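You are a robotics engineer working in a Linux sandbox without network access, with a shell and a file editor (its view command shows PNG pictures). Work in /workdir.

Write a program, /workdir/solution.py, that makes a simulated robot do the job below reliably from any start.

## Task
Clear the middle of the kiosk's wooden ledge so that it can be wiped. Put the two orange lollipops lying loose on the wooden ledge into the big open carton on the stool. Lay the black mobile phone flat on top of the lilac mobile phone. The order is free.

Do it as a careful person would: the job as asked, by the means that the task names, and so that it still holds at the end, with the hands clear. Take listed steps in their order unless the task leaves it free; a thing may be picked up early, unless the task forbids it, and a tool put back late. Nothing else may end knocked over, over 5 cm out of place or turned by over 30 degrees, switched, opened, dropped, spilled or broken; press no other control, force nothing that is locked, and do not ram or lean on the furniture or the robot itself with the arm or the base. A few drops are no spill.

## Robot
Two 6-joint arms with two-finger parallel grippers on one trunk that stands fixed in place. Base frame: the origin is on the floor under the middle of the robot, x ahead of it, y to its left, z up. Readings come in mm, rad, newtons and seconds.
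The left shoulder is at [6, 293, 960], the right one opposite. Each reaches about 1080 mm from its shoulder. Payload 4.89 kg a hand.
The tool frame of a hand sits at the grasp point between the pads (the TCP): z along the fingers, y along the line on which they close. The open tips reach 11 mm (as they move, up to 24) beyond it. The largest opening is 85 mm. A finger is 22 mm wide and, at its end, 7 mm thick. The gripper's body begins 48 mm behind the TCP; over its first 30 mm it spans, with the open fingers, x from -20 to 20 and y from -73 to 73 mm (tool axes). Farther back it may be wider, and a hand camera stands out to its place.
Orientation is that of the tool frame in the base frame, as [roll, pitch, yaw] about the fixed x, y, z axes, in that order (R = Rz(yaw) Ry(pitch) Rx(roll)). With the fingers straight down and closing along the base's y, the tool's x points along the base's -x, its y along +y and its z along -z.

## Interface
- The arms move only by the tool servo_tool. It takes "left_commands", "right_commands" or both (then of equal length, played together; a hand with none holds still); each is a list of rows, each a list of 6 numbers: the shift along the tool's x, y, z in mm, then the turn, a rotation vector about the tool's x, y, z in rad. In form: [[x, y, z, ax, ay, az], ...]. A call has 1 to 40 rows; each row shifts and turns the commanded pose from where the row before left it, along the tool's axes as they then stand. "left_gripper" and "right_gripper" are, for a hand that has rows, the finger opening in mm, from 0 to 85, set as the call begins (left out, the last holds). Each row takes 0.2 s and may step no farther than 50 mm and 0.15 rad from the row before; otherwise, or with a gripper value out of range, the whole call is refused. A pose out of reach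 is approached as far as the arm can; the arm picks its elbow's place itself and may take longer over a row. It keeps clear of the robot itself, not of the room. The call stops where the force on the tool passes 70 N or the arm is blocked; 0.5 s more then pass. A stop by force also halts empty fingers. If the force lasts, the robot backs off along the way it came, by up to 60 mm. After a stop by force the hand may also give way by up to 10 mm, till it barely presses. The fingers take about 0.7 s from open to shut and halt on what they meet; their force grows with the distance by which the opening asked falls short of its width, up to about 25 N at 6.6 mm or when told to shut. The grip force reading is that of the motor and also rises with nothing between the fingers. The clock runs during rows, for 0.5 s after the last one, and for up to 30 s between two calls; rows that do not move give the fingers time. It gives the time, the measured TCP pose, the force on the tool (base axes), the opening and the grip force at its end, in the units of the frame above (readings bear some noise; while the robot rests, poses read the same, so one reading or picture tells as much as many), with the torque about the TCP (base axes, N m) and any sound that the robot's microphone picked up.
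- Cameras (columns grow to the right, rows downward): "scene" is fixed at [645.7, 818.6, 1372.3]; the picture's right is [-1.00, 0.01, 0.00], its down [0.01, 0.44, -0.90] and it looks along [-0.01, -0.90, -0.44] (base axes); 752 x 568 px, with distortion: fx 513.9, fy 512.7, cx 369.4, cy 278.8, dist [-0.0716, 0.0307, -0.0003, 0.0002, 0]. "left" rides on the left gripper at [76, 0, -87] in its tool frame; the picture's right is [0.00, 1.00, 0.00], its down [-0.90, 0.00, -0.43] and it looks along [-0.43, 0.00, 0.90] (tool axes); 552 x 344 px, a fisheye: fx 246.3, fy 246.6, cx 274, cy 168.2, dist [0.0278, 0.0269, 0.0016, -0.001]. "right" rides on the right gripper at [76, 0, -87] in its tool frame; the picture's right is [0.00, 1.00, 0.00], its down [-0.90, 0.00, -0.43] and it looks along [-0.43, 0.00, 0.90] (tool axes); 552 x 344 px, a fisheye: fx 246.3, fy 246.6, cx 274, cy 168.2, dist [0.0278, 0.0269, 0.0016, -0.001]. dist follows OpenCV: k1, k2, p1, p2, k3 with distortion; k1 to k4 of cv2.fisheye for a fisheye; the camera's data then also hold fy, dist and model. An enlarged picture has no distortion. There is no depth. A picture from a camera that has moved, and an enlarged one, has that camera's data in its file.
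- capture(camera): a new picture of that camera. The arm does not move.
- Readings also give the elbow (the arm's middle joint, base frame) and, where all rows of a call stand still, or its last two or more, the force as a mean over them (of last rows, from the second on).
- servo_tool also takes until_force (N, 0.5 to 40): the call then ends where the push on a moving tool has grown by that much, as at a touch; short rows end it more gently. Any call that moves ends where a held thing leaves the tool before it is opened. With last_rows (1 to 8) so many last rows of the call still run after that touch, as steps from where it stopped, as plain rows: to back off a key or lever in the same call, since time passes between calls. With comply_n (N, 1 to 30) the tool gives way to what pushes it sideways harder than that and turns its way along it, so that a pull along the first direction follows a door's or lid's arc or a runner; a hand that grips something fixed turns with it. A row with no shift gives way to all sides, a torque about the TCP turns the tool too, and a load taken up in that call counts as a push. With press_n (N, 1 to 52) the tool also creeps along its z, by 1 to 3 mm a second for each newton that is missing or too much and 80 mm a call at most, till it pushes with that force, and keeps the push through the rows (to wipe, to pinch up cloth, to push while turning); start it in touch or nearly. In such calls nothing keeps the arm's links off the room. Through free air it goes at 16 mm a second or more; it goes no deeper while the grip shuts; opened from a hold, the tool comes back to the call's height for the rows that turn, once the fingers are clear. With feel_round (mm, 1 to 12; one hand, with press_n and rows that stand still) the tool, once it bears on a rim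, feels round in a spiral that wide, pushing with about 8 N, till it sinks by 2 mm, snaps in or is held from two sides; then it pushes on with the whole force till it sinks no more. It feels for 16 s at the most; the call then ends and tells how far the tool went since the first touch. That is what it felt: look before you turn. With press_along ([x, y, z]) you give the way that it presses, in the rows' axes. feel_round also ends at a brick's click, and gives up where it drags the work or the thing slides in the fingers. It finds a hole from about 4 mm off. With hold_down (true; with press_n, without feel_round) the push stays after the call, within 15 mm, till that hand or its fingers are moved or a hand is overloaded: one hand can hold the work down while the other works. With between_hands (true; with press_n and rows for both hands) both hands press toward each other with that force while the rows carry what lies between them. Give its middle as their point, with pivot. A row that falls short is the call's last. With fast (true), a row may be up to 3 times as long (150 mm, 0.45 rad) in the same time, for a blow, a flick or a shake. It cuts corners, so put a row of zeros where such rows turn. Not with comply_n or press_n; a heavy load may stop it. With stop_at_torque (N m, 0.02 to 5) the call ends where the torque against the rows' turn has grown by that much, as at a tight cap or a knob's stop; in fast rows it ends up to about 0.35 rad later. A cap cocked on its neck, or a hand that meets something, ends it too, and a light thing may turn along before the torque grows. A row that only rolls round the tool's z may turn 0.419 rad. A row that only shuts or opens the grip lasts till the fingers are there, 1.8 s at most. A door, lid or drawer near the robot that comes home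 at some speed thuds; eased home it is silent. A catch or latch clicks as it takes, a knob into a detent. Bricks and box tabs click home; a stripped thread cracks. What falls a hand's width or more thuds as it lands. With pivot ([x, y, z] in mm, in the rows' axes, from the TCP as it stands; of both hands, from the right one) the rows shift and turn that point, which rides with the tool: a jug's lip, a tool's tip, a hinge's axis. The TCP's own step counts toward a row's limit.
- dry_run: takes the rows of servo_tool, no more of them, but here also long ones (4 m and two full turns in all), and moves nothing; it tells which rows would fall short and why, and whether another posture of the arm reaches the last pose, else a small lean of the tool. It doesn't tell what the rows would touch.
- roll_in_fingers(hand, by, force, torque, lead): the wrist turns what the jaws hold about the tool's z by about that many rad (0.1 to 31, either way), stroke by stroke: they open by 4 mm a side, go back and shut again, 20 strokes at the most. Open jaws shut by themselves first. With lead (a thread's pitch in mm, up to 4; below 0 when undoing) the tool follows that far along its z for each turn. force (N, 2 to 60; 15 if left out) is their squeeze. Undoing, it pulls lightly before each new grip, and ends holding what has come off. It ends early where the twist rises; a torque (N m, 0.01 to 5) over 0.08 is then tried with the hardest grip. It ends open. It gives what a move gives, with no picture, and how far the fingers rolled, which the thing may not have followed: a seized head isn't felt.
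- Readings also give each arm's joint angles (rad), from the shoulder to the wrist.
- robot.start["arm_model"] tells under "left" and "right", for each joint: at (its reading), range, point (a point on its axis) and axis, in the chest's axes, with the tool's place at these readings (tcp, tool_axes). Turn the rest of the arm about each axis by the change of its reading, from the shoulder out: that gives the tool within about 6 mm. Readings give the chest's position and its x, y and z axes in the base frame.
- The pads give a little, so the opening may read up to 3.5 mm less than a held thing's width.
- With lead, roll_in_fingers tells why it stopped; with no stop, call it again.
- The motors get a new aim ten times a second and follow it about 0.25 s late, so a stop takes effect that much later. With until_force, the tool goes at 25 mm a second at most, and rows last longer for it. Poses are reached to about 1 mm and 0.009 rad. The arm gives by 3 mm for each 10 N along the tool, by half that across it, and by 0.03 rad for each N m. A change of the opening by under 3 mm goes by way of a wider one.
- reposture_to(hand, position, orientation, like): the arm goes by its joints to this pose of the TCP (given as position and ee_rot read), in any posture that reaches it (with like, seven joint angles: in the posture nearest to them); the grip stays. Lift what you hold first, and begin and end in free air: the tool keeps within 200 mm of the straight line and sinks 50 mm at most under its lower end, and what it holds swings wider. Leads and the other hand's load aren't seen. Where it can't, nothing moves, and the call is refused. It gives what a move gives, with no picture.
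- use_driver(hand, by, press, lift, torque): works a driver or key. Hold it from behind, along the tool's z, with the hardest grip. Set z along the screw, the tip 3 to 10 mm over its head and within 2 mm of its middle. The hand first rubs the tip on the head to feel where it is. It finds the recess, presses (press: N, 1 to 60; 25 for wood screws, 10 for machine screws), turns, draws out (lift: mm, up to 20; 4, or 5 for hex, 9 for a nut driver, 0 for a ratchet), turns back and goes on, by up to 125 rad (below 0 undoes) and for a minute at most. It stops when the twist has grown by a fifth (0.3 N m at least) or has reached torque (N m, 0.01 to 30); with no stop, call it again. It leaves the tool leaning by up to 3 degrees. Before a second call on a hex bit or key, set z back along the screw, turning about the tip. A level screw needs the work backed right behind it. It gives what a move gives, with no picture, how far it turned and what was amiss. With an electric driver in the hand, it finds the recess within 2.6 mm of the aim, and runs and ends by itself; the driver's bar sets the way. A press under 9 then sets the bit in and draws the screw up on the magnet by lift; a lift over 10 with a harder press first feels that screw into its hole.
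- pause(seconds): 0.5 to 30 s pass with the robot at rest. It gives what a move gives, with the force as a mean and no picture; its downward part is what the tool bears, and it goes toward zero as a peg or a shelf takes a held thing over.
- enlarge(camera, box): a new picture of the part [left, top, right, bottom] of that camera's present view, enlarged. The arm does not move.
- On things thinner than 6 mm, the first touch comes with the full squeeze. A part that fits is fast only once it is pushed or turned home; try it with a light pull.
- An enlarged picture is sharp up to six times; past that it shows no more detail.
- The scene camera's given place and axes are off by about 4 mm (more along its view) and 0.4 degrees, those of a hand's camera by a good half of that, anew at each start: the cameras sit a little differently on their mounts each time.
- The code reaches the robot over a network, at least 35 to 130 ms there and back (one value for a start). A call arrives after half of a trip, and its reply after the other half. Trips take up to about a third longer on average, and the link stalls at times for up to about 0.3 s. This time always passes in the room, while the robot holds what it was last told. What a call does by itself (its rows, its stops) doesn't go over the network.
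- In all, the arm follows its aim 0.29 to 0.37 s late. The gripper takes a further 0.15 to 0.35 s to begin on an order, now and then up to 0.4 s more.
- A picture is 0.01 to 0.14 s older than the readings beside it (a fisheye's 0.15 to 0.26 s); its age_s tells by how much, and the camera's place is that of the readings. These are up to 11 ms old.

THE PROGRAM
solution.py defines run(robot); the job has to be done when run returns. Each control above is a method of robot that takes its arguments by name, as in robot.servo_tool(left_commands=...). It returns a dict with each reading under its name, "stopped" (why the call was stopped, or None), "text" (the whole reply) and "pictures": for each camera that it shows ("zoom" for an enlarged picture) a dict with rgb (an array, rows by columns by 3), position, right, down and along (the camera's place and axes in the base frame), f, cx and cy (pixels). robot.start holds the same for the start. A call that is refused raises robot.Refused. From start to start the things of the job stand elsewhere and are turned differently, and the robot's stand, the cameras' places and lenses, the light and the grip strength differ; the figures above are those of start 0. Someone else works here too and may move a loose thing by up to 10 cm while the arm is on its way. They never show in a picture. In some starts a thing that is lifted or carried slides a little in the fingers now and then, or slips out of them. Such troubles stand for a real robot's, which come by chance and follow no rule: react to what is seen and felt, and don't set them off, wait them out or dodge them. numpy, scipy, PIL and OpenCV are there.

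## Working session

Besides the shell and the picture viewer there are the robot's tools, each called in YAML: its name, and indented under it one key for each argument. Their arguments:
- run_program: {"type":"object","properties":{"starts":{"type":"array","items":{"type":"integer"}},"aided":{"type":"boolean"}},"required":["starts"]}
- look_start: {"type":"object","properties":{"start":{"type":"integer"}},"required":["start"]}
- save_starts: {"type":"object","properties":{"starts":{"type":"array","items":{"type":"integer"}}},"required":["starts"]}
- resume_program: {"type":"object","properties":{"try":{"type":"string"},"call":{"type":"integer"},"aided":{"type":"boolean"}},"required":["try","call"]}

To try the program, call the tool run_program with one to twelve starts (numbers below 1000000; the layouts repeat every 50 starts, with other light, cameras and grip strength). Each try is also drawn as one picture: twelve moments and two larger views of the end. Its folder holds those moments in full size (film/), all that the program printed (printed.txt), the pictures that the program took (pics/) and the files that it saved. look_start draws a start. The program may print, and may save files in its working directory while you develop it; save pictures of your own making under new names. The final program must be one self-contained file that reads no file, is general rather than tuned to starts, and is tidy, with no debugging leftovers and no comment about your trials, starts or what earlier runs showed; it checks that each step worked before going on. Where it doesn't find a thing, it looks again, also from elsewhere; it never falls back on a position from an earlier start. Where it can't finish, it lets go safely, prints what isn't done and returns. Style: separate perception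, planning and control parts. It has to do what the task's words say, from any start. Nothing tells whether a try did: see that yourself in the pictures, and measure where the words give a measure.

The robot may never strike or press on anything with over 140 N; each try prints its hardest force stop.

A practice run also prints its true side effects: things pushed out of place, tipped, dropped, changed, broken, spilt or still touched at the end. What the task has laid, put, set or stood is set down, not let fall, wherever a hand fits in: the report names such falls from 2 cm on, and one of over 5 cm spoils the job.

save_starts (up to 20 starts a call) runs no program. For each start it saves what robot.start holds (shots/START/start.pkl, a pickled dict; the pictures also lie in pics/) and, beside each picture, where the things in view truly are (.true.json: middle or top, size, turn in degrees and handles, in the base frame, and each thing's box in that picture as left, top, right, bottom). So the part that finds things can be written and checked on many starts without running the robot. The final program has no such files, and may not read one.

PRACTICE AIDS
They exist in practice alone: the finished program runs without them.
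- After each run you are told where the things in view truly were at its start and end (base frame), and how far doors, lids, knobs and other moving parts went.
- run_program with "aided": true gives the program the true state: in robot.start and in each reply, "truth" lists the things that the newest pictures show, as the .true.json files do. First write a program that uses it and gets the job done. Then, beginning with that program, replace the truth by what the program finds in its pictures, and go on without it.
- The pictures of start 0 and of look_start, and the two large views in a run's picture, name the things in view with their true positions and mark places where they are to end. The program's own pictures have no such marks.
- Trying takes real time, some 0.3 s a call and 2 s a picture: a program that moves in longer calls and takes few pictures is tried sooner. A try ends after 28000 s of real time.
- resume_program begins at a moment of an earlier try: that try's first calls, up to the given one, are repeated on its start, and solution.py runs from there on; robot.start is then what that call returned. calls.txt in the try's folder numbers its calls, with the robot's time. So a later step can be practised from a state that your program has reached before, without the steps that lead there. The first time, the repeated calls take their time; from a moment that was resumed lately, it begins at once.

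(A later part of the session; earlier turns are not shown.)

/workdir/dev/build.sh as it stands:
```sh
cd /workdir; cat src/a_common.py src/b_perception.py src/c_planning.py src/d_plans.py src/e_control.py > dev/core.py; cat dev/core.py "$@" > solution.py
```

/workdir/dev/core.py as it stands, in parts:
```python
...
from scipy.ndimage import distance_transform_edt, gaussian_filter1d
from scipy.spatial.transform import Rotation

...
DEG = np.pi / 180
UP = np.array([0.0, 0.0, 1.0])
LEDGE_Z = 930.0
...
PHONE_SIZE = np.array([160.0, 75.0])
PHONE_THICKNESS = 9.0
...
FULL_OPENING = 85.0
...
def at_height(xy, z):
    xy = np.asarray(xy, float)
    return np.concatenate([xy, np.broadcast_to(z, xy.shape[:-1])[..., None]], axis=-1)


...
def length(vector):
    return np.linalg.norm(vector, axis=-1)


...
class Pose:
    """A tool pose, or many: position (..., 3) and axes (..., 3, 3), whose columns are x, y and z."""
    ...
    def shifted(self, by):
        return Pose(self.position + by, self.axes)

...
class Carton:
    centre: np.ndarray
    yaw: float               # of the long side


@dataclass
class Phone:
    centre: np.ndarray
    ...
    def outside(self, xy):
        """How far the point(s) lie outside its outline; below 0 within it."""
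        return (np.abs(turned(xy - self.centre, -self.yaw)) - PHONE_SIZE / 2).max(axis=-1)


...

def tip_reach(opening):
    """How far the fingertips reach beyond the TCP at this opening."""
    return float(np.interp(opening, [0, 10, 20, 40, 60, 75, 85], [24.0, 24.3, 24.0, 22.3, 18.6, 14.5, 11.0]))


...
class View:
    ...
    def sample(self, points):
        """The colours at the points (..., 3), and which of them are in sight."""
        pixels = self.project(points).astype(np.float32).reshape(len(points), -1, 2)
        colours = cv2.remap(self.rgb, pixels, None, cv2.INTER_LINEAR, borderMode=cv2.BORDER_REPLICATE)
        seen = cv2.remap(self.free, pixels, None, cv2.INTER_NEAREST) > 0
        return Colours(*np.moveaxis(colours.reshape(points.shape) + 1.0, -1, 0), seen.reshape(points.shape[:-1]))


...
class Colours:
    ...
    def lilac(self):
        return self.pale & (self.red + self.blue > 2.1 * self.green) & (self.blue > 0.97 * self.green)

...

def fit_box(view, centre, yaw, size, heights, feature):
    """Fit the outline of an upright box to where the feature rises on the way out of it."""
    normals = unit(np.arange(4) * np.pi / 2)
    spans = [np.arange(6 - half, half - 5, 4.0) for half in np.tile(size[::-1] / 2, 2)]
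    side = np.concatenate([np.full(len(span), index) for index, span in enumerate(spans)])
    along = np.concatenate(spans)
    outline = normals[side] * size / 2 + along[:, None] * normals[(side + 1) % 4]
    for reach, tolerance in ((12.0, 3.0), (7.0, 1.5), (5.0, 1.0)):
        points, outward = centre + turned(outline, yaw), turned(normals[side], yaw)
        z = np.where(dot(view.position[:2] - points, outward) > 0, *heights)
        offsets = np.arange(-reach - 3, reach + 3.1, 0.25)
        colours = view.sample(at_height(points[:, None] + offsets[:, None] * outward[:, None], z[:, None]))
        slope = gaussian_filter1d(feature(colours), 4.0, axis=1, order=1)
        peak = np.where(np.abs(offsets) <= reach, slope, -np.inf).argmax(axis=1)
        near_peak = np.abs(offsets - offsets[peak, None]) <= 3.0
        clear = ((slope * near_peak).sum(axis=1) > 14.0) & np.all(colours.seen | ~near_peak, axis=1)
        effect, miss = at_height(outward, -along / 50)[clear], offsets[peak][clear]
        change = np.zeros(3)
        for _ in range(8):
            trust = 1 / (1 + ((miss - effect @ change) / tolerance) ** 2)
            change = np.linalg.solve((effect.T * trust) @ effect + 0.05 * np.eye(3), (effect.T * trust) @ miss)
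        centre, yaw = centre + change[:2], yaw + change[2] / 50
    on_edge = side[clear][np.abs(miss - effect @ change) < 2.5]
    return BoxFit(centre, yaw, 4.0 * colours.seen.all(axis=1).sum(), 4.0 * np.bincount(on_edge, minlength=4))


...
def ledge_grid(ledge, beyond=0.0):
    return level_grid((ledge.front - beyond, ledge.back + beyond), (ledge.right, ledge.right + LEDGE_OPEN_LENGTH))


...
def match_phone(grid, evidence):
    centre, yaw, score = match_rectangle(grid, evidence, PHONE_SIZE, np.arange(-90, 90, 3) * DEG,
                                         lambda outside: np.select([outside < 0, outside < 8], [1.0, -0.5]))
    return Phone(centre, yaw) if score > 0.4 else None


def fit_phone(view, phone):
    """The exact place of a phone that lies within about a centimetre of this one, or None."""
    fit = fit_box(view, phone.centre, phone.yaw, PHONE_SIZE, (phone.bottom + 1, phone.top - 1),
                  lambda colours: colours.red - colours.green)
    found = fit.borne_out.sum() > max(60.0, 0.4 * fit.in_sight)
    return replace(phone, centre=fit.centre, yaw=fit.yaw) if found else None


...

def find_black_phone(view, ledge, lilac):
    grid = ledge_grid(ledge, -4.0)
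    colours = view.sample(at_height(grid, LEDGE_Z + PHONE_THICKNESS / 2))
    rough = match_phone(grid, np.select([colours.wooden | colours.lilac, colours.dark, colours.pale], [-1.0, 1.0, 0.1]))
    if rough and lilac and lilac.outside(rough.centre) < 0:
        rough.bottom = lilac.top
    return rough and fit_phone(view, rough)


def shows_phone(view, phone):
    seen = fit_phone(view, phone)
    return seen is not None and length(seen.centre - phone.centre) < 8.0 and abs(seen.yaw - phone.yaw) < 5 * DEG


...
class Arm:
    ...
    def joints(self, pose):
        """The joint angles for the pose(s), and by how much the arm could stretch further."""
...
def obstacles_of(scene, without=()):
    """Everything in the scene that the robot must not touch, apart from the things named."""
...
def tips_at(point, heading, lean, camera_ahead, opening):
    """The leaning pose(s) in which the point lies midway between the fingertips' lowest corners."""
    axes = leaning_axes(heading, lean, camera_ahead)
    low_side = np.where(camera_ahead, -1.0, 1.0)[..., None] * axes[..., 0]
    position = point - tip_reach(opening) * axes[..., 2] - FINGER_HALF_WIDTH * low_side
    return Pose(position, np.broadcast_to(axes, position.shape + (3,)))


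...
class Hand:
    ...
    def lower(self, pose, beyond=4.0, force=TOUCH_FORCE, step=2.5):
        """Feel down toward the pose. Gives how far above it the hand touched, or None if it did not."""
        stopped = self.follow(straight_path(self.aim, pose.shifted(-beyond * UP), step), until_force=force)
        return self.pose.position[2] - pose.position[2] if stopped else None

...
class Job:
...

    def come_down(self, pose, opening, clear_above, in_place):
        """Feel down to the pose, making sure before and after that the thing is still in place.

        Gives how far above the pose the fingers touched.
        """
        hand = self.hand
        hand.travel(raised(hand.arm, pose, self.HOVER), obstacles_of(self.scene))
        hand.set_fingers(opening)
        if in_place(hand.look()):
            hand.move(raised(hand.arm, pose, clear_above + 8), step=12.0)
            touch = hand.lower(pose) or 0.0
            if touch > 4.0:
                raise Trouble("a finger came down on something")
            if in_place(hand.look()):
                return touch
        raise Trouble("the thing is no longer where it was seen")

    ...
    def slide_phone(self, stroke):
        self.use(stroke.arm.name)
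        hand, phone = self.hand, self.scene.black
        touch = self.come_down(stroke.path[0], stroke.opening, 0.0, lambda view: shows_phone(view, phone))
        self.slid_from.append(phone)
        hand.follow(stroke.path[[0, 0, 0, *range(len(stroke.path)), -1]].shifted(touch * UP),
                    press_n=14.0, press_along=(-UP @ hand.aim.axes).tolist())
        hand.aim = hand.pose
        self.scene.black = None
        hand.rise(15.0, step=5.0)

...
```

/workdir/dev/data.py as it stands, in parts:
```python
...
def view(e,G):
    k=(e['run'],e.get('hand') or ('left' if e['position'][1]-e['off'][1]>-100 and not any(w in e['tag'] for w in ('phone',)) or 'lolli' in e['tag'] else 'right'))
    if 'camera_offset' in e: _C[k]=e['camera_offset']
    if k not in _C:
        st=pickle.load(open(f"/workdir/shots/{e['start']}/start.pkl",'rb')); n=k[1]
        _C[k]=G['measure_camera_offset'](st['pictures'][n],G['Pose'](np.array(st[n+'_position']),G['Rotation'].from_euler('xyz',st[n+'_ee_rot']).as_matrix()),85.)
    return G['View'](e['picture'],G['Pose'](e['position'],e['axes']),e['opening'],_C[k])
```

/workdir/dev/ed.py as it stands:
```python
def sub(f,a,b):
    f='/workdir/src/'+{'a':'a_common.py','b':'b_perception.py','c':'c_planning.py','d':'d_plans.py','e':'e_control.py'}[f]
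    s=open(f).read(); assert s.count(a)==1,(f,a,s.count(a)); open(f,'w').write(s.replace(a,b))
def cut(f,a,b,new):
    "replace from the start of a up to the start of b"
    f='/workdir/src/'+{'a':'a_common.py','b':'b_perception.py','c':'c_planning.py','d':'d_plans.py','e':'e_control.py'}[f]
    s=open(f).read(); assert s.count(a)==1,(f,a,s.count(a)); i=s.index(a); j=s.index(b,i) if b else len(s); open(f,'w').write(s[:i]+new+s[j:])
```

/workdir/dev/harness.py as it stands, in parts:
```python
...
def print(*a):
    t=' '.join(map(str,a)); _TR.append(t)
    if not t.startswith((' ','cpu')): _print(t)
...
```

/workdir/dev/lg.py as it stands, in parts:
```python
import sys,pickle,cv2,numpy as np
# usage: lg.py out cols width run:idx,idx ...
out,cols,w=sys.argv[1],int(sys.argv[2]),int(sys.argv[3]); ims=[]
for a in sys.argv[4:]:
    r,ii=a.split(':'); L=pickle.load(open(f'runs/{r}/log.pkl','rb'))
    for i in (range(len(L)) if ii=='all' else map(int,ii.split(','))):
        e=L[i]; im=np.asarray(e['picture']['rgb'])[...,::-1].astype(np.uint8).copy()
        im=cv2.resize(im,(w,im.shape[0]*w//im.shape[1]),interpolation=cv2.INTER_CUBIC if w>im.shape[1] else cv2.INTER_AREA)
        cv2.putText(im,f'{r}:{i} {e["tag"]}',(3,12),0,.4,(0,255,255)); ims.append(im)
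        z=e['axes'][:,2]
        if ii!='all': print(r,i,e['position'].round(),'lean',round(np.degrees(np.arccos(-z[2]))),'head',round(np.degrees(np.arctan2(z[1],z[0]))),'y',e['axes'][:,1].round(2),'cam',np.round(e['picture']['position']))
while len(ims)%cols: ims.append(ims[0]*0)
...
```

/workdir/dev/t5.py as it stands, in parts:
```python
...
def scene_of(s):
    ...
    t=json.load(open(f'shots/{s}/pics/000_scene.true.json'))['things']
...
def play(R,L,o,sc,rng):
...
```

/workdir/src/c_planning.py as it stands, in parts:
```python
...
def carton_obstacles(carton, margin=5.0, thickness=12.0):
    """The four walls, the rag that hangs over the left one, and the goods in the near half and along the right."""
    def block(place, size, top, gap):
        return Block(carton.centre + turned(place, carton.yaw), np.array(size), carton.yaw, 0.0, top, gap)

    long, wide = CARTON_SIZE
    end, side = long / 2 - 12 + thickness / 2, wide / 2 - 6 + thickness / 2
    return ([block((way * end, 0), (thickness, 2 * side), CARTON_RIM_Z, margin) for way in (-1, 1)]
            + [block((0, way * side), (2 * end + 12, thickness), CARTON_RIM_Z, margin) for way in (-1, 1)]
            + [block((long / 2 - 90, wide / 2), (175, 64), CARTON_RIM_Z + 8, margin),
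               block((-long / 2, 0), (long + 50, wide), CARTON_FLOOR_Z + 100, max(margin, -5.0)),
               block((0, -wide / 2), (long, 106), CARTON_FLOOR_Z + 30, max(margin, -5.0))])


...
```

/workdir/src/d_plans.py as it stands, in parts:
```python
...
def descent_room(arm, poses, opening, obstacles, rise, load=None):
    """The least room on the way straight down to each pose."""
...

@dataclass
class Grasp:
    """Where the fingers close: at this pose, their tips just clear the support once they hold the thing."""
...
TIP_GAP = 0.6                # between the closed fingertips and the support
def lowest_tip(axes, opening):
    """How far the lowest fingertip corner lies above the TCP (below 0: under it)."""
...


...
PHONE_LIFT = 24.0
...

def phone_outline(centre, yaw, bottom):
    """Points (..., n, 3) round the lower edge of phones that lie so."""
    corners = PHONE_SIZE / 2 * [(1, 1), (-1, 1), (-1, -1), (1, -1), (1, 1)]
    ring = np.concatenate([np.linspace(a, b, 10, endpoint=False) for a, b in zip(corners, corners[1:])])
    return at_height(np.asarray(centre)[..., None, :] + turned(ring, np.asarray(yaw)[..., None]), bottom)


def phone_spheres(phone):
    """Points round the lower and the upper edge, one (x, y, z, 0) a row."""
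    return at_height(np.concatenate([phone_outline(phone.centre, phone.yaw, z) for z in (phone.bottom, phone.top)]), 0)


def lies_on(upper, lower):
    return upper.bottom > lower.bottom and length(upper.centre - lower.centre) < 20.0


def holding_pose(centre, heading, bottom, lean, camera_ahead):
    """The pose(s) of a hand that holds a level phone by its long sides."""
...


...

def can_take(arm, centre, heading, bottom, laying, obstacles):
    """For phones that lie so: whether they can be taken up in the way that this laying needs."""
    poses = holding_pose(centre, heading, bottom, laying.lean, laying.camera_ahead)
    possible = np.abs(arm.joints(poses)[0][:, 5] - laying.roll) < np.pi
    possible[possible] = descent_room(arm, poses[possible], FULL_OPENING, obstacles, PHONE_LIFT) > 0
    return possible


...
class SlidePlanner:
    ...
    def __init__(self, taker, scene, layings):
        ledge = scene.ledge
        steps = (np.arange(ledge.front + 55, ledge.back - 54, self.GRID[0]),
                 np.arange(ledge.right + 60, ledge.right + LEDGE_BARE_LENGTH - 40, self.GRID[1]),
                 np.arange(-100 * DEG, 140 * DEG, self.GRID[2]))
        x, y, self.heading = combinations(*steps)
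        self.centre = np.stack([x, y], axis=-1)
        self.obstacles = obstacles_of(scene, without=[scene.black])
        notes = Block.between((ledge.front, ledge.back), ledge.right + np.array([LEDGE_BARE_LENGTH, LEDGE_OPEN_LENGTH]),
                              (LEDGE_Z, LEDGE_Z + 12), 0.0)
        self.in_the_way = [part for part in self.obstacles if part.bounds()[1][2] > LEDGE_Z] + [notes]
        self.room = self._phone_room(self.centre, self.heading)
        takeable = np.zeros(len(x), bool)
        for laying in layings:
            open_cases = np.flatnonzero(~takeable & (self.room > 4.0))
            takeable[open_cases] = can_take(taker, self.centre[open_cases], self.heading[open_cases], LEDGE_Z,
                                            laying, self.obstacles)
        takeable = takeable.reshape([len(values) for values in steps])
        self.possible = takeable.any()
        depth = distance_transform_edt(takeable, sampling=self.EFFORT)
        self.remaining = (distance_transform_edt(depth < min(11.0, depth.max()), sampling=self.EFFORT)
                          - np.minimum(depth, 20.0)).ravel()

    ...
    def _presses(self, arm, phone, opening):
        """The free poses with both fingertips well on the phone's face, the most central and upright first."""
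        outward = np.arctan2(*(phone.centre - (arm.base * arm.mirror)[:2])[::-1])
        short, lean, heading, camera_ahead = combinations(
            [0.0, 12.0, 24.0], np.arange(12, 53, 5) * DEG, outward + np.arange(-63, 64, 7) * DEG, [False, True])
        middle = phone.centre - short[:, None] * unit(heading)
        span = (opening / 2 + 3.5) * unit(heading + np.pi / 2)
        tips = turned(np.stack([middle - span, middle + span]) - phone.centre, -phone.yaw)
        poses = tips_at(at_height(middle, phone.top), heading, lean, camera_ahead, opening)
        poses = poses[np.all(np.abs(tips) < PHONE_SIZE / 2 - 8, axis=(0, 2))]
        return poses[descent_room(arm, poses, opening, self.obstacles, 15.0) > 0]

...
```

```bash
cd /workdir && sed -i 's/(175, 64), CARTON_RIM_Z + 8, margin)/(175, 64), CARTON_RIM_Z + 30, margin)/' src/c_planning.py && sh dev/build.sh dev/harness.py && python dev/t6.py | cut -c1-20,75-135; for r in 018_start15 018_start28; do grep -B2 -A0 "left the tool" runs/$r/trace.txt | cut -c1-150; done;  python dev/lg.py dev/a.jpg 4 400 018_start15:23,24,26,27,28,30,32,33 018_start28:25,26,29,30
```

```text
[-50   0] w4.0 lean026 -0.96] room 3.0 roll -0.3 -0.1 t0.5
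[-50   0] w29.0 lean0.17 -0.98] room 4.0 roll -2.7 -1.6 t0.5
[-50  50] w4.0 lean026 -0.94] room 5.0 roll -0.4 -0.3 t0.5
[-50  50] w29.0 lean 0.5  -0.86] room 3.0 roll -2.8 -2.3 t0.5
[0 0] w4.0 lean8 bal97] room 1.0 roll -0.3 2.9 t0.5
[0 0] w29.0 lean4 ba-0.91] room 1.0 roll -2.7 -2.1 t0.5
[ 0 50] w4.0 lean8 b -0.97] room 7.0 roll -0.4 -2.9 t0.5
[ 0 50] w29.0 lean0 2 -0.91] room 5.0 roll -2.8 -2.4 t0.6
[50  0] w29.0 lean2434 -0.93] room -0.0 roll -2.8 -1.0 t0.5
[50  0] w29.0 lean1217 -0.98] room -2.0 roll -0.3 1.3 t0.5
[50 50] w29.0 lean24 -0.93] room 6.0 roll -2.8 -0.0 t0.6
[50 50] w29.0 lean8 7 -0.98] room 2.0 roll -0.4 1.2 t0.5
    shows_phone True
  #83 t180.4 right rows17 {'press_n': 14.0} [997.2, -58.2, 959.1] w 67.3 gf 6.1 F [-2.3, -3.9, 12.8]  []
  #84 t181.4 right rows4 {} [997.2, -57.4, 959.6] w 65.3 gf 0.0 F [0.3, -0.1, 1.1] row 2 (right hand): the held thing left the tool; the comma []
--
 LOOK 23 carry_phone<phone_step<persist [('lol', 701, 47, 694, 75, 46), ('lol', 762, 12, 694, 39, 8), ('mob', 997, -91, 935, -43, 0), ('mob', 995, -24
  #115 t231.6 right rows4 {} [993.9, -91.5, 971.2] w 74.8 gf 32.6 F [0.1, -0.4, -2.1]  []
  #116 t233.9 right rows8 {} [992.2, -241.7, 973.3] w 0.1 gf 26.5 F [-1.2, 0.4, 0.2] row 8 (right hand): the held thing left the tool; the comma []
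--
 LOOK 27 carry_phone<phone_step<persist [('lol', 701, 47, 694, 75, 46), ('lol', 762, 12, 694, 39, 8), ('mob', 1002, -152, 940, -62, 4), ('mob', 995, -
  #135 t264.1 right rows4 {} [999.7, -152.9, 972.2] w 75.5 gf 32.6 F [0.6, 0, -2.2]  []
  #136 t266.4 right rows6 {} [991.3, -245.3, 974.0] w 0.3 gf 27.0 F [0.1, 0, 0.6] row 6 (right hand): the held thing left the tool; the comma []
 LOOK 25 carry_phone<phone_step<persist [('lol', 701, 47, 694, 74, 46), ('lol', 749, -10, 694, 51, 8), ('mob', 1005, -91, 935, 131, 0), ('mob', 995, -
  #116 t218.1 right rows4 {} [1001.8, -93.9, 972.4] w 75.2 gf 25.9 F [0.1, -0.6, -2.1]  []
  #117 t220.2 right rows7 {} [989.8, -244.5, 973.5] w 0.1 gf 20.7 F [-0.5, -0.8, -0.6] row 7 (right hand): the held thing left the tool; the comma []
--
 LOOK 29 carry_phone<phone_step<persist [('lol', 701, 47, 694, 74, 46), ('lol', 749, -10, 694, 51, 8), ('mob', 1008, -150, 939, 114, 4), ('mob', 995, 
  #136 t250.1 right rows4 {} [1005.4, -151.8, 971.8] w 75.2 gf 25.8 F [0.7, 0.7, -3.0]  []
  #137 t252.5 right rows5 {} [990.9, -244.8, 974.4] w 8.8 gf 2.0 F [0.2, -1.3, 3.2] row 5 (right hand): the held thing left the tool; the comma []
Setback: the held thing slipped out of the fingers
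  #139 t254.6 right rows4 {} [991, -244.9, 978.1] w 0.0 gf 18.6 F [-0.3, 0.2, -0.5] row 3 (right hand): the held thing left the tool; the comma []
018_start15 23 [995. -93. 949.] lean 30 head 47 y [-0.72  0.69  0.  ] cam [ 919. -172.  986.]
018_start15 24 [ 923. -157. 1070.] lean 25 head -6 y [-0.09 -1.    0.01] cam [ 954. -159. 1181.]
018_start15 26 [1000. -153.  945.] lean 30 head 28 y [-0.47  0.88  0.  ] cam [ 903. -204.  982.]
018_start15 27 [1000. -153.  948.] lean 30 head 28 y [-0.47  0.88  0.  ] cam [ 903. -204.  986.]
018_start15 28 [ 922. -156. 1070.] lean 25 head -5 y [-0.08 -1.    0.  ] cam [ 954. -159. 1180.]
018_start15 30 [ 994. -213.  954.] lean 30 head 17 y [-0.29  0.96 -0.  ] cam [ 890. -244.  992.]
018_start15 32 [ 991. -245.  972.] lean 30 head -2 y [0.05 1.   0.  ] cam [ 882. -240. 1010.]
018_start15 33 [ 991. -244.  958.] lean 30 head -3 y [0.05 1.   0.  ] cam [ 882. -239.  996.]
018_start28 25 [1002.  -93.  949.] lean 30 head 41 y [-0.65  0.76 -0.  ] cam [ 919. -164.  986.]
018_start28 26 [ 921. -156. 1069.] lean 25 head -5 y [-0.09 -1.   -0.  ] cam [ 953. -159. 1180.]
018_start28 29 [1004. -152.  948.] lean 30 head 24 y [-0.4   0.91 -0.  ] cam [ 905. -196.  986.]
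018_start28 30 [ 921. -157. 1070.] lean 25 head -4 y [-0.08 -1.   -0.  ] cam [ 953. -159. 1180.]
```

View /workdir/dev/a.jpg

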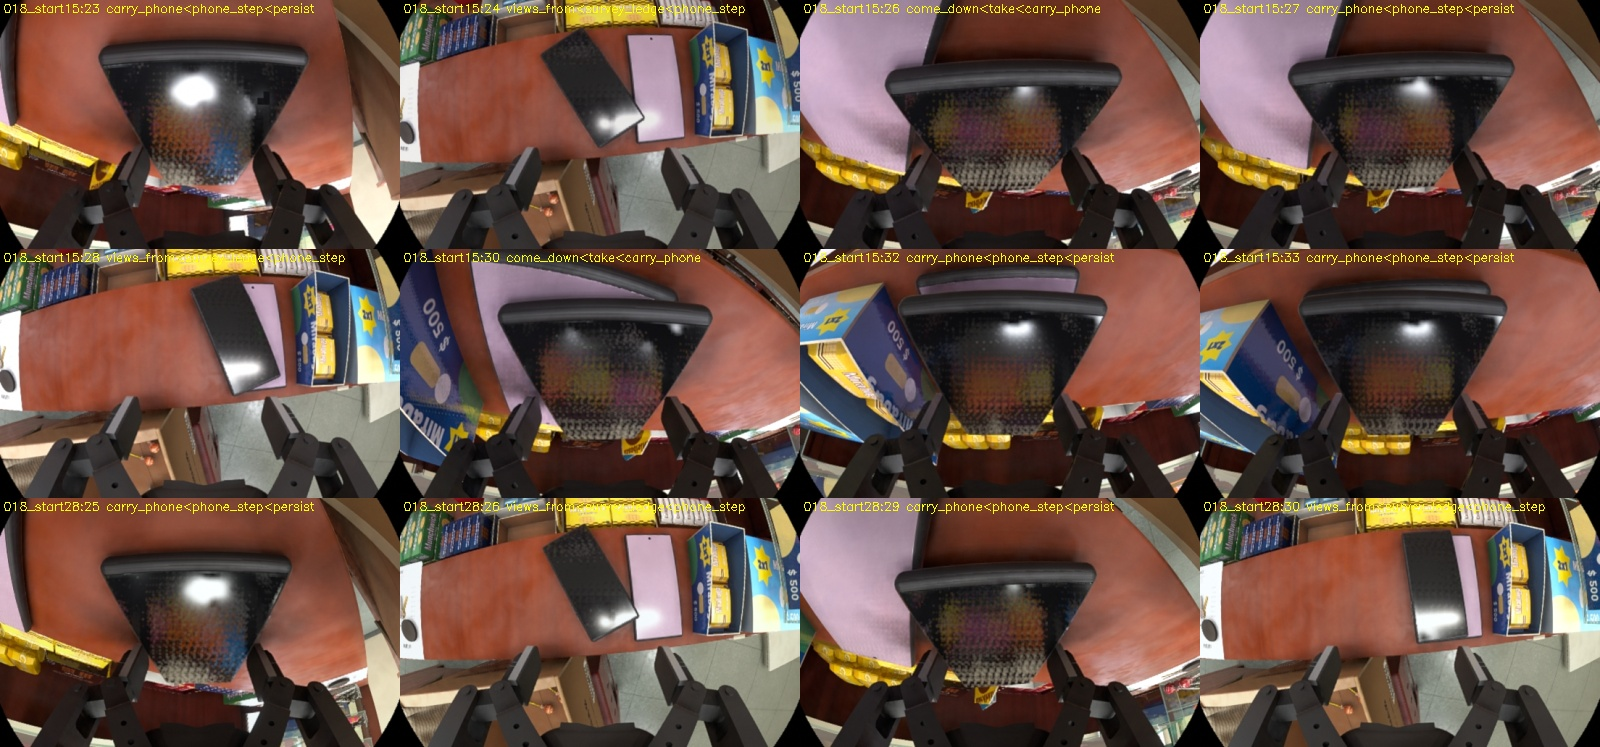

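```bash
cd /workdir && python - <<'EOF'
import sys; sys.path.insert(0,'dev')
from ed import *
sub('a','from scipy.spatial.transform','from scipy.optimize import linprog\nfrom scipy.spatial.transform')
sub('a','''    yaw: float               # of the long side
    bottom: float = LEDGE_Z

''','''    yaw: float               # of the long side
    bottom: float = LEDGE_Z  # under its centre
    slope: tuple = (0.0, 0.0)

''')
sub('b','def fit_box(view, centre, yaw, size, heights, feature):','def fit_box(view, centre, yaw, size, heights, feature, tilt=(0.0, 0.0)):')
sub('b','> 0, *heights)\n','> 0, *heights) + (points - centre) @ tilt\n')
sub('b','lambda colours: colours.red - colours.green)','lambda colours: colours.red - colours.green, phone.slope)')
cut('b','def find_black_phone','def shows_phone','''def settled(phone, beneath):
    """The phone at the height and slope at which it rests: on the ledge, on the other phone, or leaning on that."""
    points = np.concatenate([phone_outline(one.centre, one.yaw, 0.0, 40)[:, :2] for one in (phone, beneath)])
    shared = np.maximum(phone.outside(points), beneath.outside(points)) < 0.1
    if not np.any(shared & (np.minimum(phone.outside(points), beneath.outside(points)) < -3.0)):
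        return Phone(phone.centre, phone.yaw)
    under = phone.outside(points) < 0.1
    *slope, height = linprog([0, 0, 1], -at_height(points[under] - phone.centre, 1.0),
                             -PHONE_THICKNESS * shared[under], bounds=[(-0.3, 0.3), (-0.3, 0.3), (0, None)]).x
    return Phone(phone.centre, phone.yaw, LEDGE_Z + height, tuple(slope))


def find_black_phone(view, ledge, lilac):
    grid = ledge_grid(ledge, -4.0)
    colours = view.sample(at_height(grid, LEDGE_Z + PHONE_THICKNESS / 2))
    phone = match_phone(grid, np.select([colours.wooden | colours.lilac, colours.dark, colours.pale], [-1.0, 1.0, 0.1]))
    for _ in range(2):
        phone = phone and fit_phone(view, settled(phone, lilac) if lilac else phone)
    return phone


''')
s=open('src/d_plans.py').read(); i=s.index('def phone_outline'); j=s.index('def phone_spheres'); f=s[i:j]; open('src/d_plans.py','w').write(s[:i]+s[j:])
f=f.replace('yaw, bottom):','yaw, bottom, per_side=10):').replace('a, b, 10,','a, b, per_side,')
sub('a','def tip_reach',f+'def tip_reach')
sub('d','return upper.bottom > lower.bottom and length(upper.centre - lower.centre) < 20.0','return upper.bottom > lower.top - 0.5 and length(upper.centre - lower.centre) < 18.0')
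cut('d','def can_take','@dataclass\nclass Stroke','''def can_take(arm, poses, laying, obstacles):
    """Whether a phone can be taken up in these poses and brought to the laying."""
    possible = np.abs(arm.joints(poses)[0][:, 5] - laying.roll) < np.pi
    possible[possible] = descent_room(arm, poses[possible], FULL_OPENING, obstacles, PHONE_LIFT) > 0
    return possible


def plan_phone_grasp(arm, scene, layings):
    """A grasp of the black phone where it lies and the laying that goes with it, or None."""
    phone = scene.black
    sunk = replace(scene.lilac, bottom=LEDGE_Z - 3.0)       # a fingertip may come to rest on the lilac phone
    obstacles = obstacles_of(replace(scene, black=None, lilac=sunk))
    tilt = Rotation.from_rotvec([phone.slope[1], -phone.slope[0], 0.0]).as_matrix()
    for laying in layings:
        level = holding_pose(np.zeros(2), phone.yaw + np.array([0, np.pi]), 0.0, laying.lean, laying.camera_ahead)
        poses = Pose(at_height(phone.centre, phone.bottom) + level.position @ tilt.T, tilt @ level.axes)
        poses = poses.shifted(np.outer(np.maximum(0.0, LEDGE_Z + TIP_GAP - poses.position[:, 2]
                                                  - lowest_tip(poses.axes, PHONE_SIZE[1])), UP))
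        for index in np.flatnonzero(can_take(arm, poses, laying, obstacles)):
            return Grasp(arm, poses[index], FULL_OPENING, PHONE_SIZE[1]), laying
    return None


''')
sub('d','''            takeable[open_cases] = can_take(taker, self.centre[open_cases], self.heading[open_cases], LEDGE_Z,
                                            laying, self.obstacles)
''','''            poses = holding_pose(self.centre[open_cases], self.heading[open_cases], LEDGE_Z,
                                 laying.lean, laying.camera_ahead)
            takeable[open_cases] = can_take(taker, poses, laying, self.obstacles)
''')
sub('d','poses = tips_at(at_height(middle, phone.top), heading','poses = tips_at(at_height(middle, LEDGE_Z + PHONE_THICKNESS), heading')
sub('e','def come_down(self, pose, opening, clear_above, in_place):','def come_down(self, pose, opening, clear_above, in_place, tolerance=4.0):')
sub('e','            if touch > 4.0:','            if touch > tolerance:')
sub('e','''        touch = self.come_down(stroke.path[0], stroke.opening, 0.0, lambda view: shows_phone(view, phone))
''','''        propped = 2 * (phone.bottom - LEDGE_Z)
        touch = self.come_down(stroke.path[0], stroke.opening, propped, lambda view: shows_phone(view, phone),
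                               tolerance=propped + 4.0)
''')
EOF
sh dev/build.sh dev/harness.py; cat > dev/t16.py <<'EOF'
import sys; sys.path.insert(0,'dev')
from t5 import *
rng=np.random.default_rng(1)
for i in range(24):
    R,L,o,sc=scene_of(int(rng.choice([0,3,6,1,5,9])))
    d=rng.uniform(25,100); sc.black=settled(Phone(sc.lilac.centre+(rng.normal(0,5),d),sc.lilac.yaw+rng.uniform(-.3,.6)*d*DEG),sc.lilac)
    print(round(sc.black.bottom-930,1),np.degrees(sc.black.slope).round(),play(R,L,o,sc,rng)[2])
EOF
python dev/t16.py
```

```text
5.4 [-0. -4.] [50.  0.] lilac(945,-245,0) (947,-149,53) TAKE lean30 B cost4.0 t0.2
7.7 [-0. -7.] [50. 50.] lilac(945,-245,0) (947,-197,22) TAKE lean30 B cost4.0 t0.2
6.3 [-0. -5.] [ 0. 50.] lilac(945,-245,0) (946,-179,25) TAKE lean30 B cost4.0 t0.2
6.4 [-0. -5.] [50.  0.] lilac(945,-245,0) (941,-180,27) TAKE lean21 B cost4.9 t0.2
6.0 [ 0. -8.] [0. 0.] lilac(945,-245,0) (945,-186,4) TAKE lean18 B cost0.0 t0.3
8.6 [-0. -9.] [ 0. 50.] lilac(945,-245,0) (944,-205,15) TAKE lean21 B cost4.9 t0.2
6.9 [-0. -5.] [0. 0.] lilac(945,-245,0) (950,-184,35) TAKE lean30 B cost4.0 t0.2
0.0 [0. 0.] [ 0. 50.] lilac(945,-245,0) (944,-166,-4) r85/42 (953,-128,-5) TAKE lean30 A cost4.0 t1.5
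5.8 [-0. -4.] [50.  0.] lilac(945,-245,0) (955,-162,44) TAKE lean30 B cost4.0 t0.2
9.0 [-0. -0.] [50. 50.] lilac(945,-245,0) (942,-217,3) TAKE lean21 B cost4.9 t0.2
5.6 [-0. -5.] [50.  0.] lilac(945,-245,0) (939,-172,17) TAKE lean21 B cost4.9 t0.2
7.8 [  0. -10.] [0. 0.] lilac(945,-245,0) (940,-200,7) TAKE lean18 B cost0.0 t0.2
5.7 [-0. -4.] [-50.   0.] lilac(945,-245,0) (942,-164,36) TAKE lean21 B cost4.9 t0.3
5.1 [-0. -6.] [50. 50.] lilac(945,-245,0) (947,-169,-10) TAKE lean30 B cost4.0 t0.2
8.7 [-0. -8.] [50. 50.] lilac(945,-245,0) (949,-206,18) TAKE lean30 B cost4.0 t0.2
0.0 [0. 0.] [-50.   0.] lilac(945,-245,0) (945,-155,11) TAKE lean18 B cost0.0 t0.3
9.0 [-0. -0.] [50. 50.] lilac(945,-245,0) (946,-219,9) TAKE lean21 B cost4.9 t0.2
0.0 [0. 0.] [ 0. 50.] lilac(945,-245,0) (946,-157,-9) TAKE lean21 B cost4.9 t0.2
4.8 [-0. -5.] [-50.   0.] lilac(945,-245,0) (937,-160,-14) TAKE lean18 B cost0.0 t0.3
5.9 [-0. -8.] [50. 50.] lilac(945,-245,0) (944,-184,5) TAKE lean30 B cost4.0 t0.2
9.0 [-0. -0.] [50. 50.] lilac(945,-245,0) (949,-218,14) TAKE lean30 B cost4.0 t0.2
5.2 [-0. -4.] [50. 50.] lilac(945,-245,0) (944,-158,26) TAKE lean30 B cost4.0 t0.2
5.7 [-0. -4.] [ 0. 50.] lilac(945,-245,0) (937,-162,37) TAKE lean30 B cost4.0 t0.2
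9.0 [-0. -0.] [ 0. 50.] lilac(945,-245,0) (948,-215,-5) TAKE lean30 B cost4.0 t0.2
```

```bash
cd /workdir && ls && wc -l src/* && cat dev/build.sh && cat src/a_common.py
```

```text
dev
pics
runs
shots
solution.py
src
start0
  203 src/a_common.py
  345 src/b_perception.py
  253 src/c_planning.py
  395 src/d_plans.py
  381 src/e_control.py
 1577 total
cd /workdir; cat src/a_common.py src/b_perception.py src/c_planning.py src/d_plans.py src/e_control.py > dev/core.py; cat dev/core.py "$@" > solution.py
"""Clear the kiosk's ledge: the two orange lollipops go into the carton, the black phone onto the lilac one.

Units are mm, rad and N, in the robot's base frame unless said otherwise. Sizes and heights of the
furniture and of the things are known; where everything stands is measured with the hand cameras.
"""
import itertools
from contextlib import suppress
from dataclasses import dataclass, field, replace
from functools import lru_cache

import cv2
import numpy as np
from scipy.ndimage import distance_transform_edt, gaussian_filter1d
from scipy.optimize import linprog
from scipy.spatial.transform import Rotation

# ======================================================================================
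# The workplace
# ======================================================================================

DEG = np.pi / 180
UP = np.array([0.0, 0.0, 1.0])

LEDGE_Z = 930.0
LEDGE_DEPTH = 190.0
LEDGE_BARE_LENGTH = 500.0    # from the wafer box to the delivery notes
LEDGE_OPEN_LENGTH = 680.0    # from the wafer box to the rack at the left end
CARTON_SIZE = np.array([540.0, 330.0])
CARTON_RIM_Z = 992.0
CARTON_FLOOR_Z = 684.0
PHONE_SIZE = np.array([160.0, 75.0])
PHONE_THICKNESS = 9.0
LOLLIPOP_COUNT = 2
BALL_RADIUS = 14.5
STICK_RADIUS = 2.0
STICK_LENGTH = 85.0          # from the middle of the ball to the stick's end
FULL_OPENING = 85.0
FINGER_HALF_WIDTH = 11.0


def unit(angle):
    """The level unit vector(s) (x, y) at this angle."""
    return np.stack([np.cos(angle), np.sin(angle)], axis=-1)


def turned(xy, angle):
    xy = np.asarray(xy, float)
    return xy[..., :1] * unit(angle) + xy[..., 1:2] * unit(angle + np.pi / 2)


def at_height(xy, z):
    xy = np.asarray(xy, float)
    return np.concatenate([xy, np.broadcast_to(z, xy.shape[:-1])[..., None]], axis=-1)


def wrapped(angle, period=2 * np.pi):
    return (angle + period / 2) % period - period / 2


def dot(a, b):
    return np.sum(a * b, axis=-1)


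def length(vector):
    return np.linalg.norm(vector, axis=-1)


def combinations(*choices):
    """Every combination of the choices, as one flat array for each of them."""
    return [grid.ravel() for grid in np.meshgrid(*choices, indexing="ij")]


@dataclass
class Pose:
    """A tool pose, or many: position (..., 3) and axes (..., 3, 3), whose columns are x, y and z."""
    position: np.ndarray
    axes: np.ndarray

    def __getitem__(self, index):
        return Pose(self.position[index], self.axes[index])

    def __len__(self):
        return len(self.position)

    def shifted(self, by):
        return Pose(self.position + by, self.axes)

    def to_base(self, points):
        return self.position[..., None, :] + points @ np.swapaxes(self.axes, -1, -2)

    def to_tool(self, points):
        return (points - self.position) @ self.axes

    @staticmethod
    def joined(paths):
        return Pose(np.concatenate([p.position for p in paths]), np.concatenate([p.axes for p in paths]))


@dataclass
class Ledge:
    """The ledge runs along y. Its bare part begins at the blue wafer box on the right."""
    front: float
    right: float

    @property
    def back(self):
        return self.front + LEDGE_DEPTH


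@dataclass
class Carton:
    centre: np.ndarray
    yaw: float               # of the long side


@dataclass
class Phone:
    centre: np.ndarray
    yaw: float               # of the long side
    bottom: float = LEDGE_Z  # under its centre
    slope: tuple = (0.0, 0.0)

    @property
    def top(self):
        return self.bottom + PHONE_THICKNESS

    def outside(self, xy):
        """How far the point(s) lie outside its outline; below 0 within it."""
        return (np.abs(turned(xy - self.centre, -self.yaw)) - PHONE_SIZE / 2).max(axis=-1)


@dataclass
class Lollipop:
    ball: np.ndarray
    yaw: float               # from the ball along the stick
    bottom: float = LEDGE_Z

    def point(self, along):
        """The point(s) of its axis this far from the middle of the ball."""
        along = np.asarray(along, float)
        height = BALL_RADIUS - (BALL_RADIUS - STICK_RADIUS) * along / STICK_LENGTH
        return at_height(self.ball + along[..., None] * unit(self.yaw), self.bottom + height)


@dataclass
class Scene:
    """What has been seen so far."""
    carton: Carton = None
    ledge: Ledge = None
    black: Phone = None
    lilac: Phone = None
    lollipops: list = field(default_factory=list)      # on the ledge
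    in_carton: list = field(default_factory=list)


def phone_outline(centre, yaw, bottom, per_side=10):
    """Points (..., n, 3) round the lower edge of phones that lie so."""
    corners = PHONE_SIZE / 2 * [(1, 1), (-1, 1), (-1, -1), (1, -1), (1, 1)]
    ring = np.concatenate([np.linspace(a, b, per_side, endpoint=False) for a, b in zip(corners, corners[1:])])
    return at_height(np.asarray(centre)[..., None, :] + turned(ring, np.asarray(yaw)[..., None]), bottom)


def tip_reach(opening):
    """How far the fingertips reach beyond the TCP at this opening."""
    return float(np.interp(opening, [0, 10, 20, 40, 60, 75, 85], [24.0, 24.3, 24.0, 22.3, 18.6, 14.5, 11.0]))


def finger_segments(opening):
    """The fingers' links, each as the eight corners of a convex piece in the tool frame."""
    pad, tip = opening / 2, tip_reach(opening)
    knuckle = np.interp(opening, [0, 30, 85], [57, 63, 68]), np.interp(opening, [0, 30, 85], [-64, -72, -92])
    outlines = [
        (11, [(pad, tip), (pad + 7, tip), (pad + 7, tip - 37), (pad, tip - 37)]),
        (8, [(pad + 7, tip - 6), (pad + 12, tip - 6), (pad + 13, tip - 37), (pad + 7, tip - 37)]),
        (11, [(pad + 13, tip - 37), (pad + 27, tip - 45), (pad + 30, tip - 50), (pad, tip - 52)]),
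        (11, [(pad + 30, tip - 50), (pad + 18, tip - 50), (knuckle[0] - 14, knuckle[1]), knuckle]),
        (19, [(pad - 1, tip - 40), (pad + 12, tip - 41), (24, -88), (6, -80)]),
    ]
    return [np.array([(x, side * y, z) for x in (-half, half) for y, z in outline], float)
            for side in (-1, 1) for half, outline in outlines]


def box_corners(x, y, z):
    return np.array([(a, b, c) for a in x for b, c in ((y[0], z[0]), (y[1], z[0]), (y[1], z[1]), (y[0], z[1]))], float)


PALM = box_corners((-16, 16), (-42, 42), (-98, -50))
SIDE_BOX = box_corners((-56, -34), (-17, 17), (-120, -77))
CAMERA_BODY = np.array([(x, y, z) for y in (-14, 14) for x, z in ((86, -78), (97, -101), (72, -115), (60, -91))], float)


def edge_points(corners, spacing):
    """Points along the twelve edges of a piece whose corners are two rings of four."""
    edges = [(ring + i, ring + (i + 1) % 4) for ring in (0, 4) for i in range(4)] + [(i, i + 4) for i in range(4)]
    return np.concatenate([np.linspace(corners[a], corners[b], int(length(corners[b] - corners[a]) / spacing) + 2)
                           for a, b in edges])


def sphere_outline(spheres):
    """Six points on each of the spheres, which are given one (x, y, z, radius) a row."""
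    return (spheres[:, None, :3] + spheres[:, None, 3:] * np.concatenate([np.eye(3), -np.eye(3)])).reshape(-1, 3)
```

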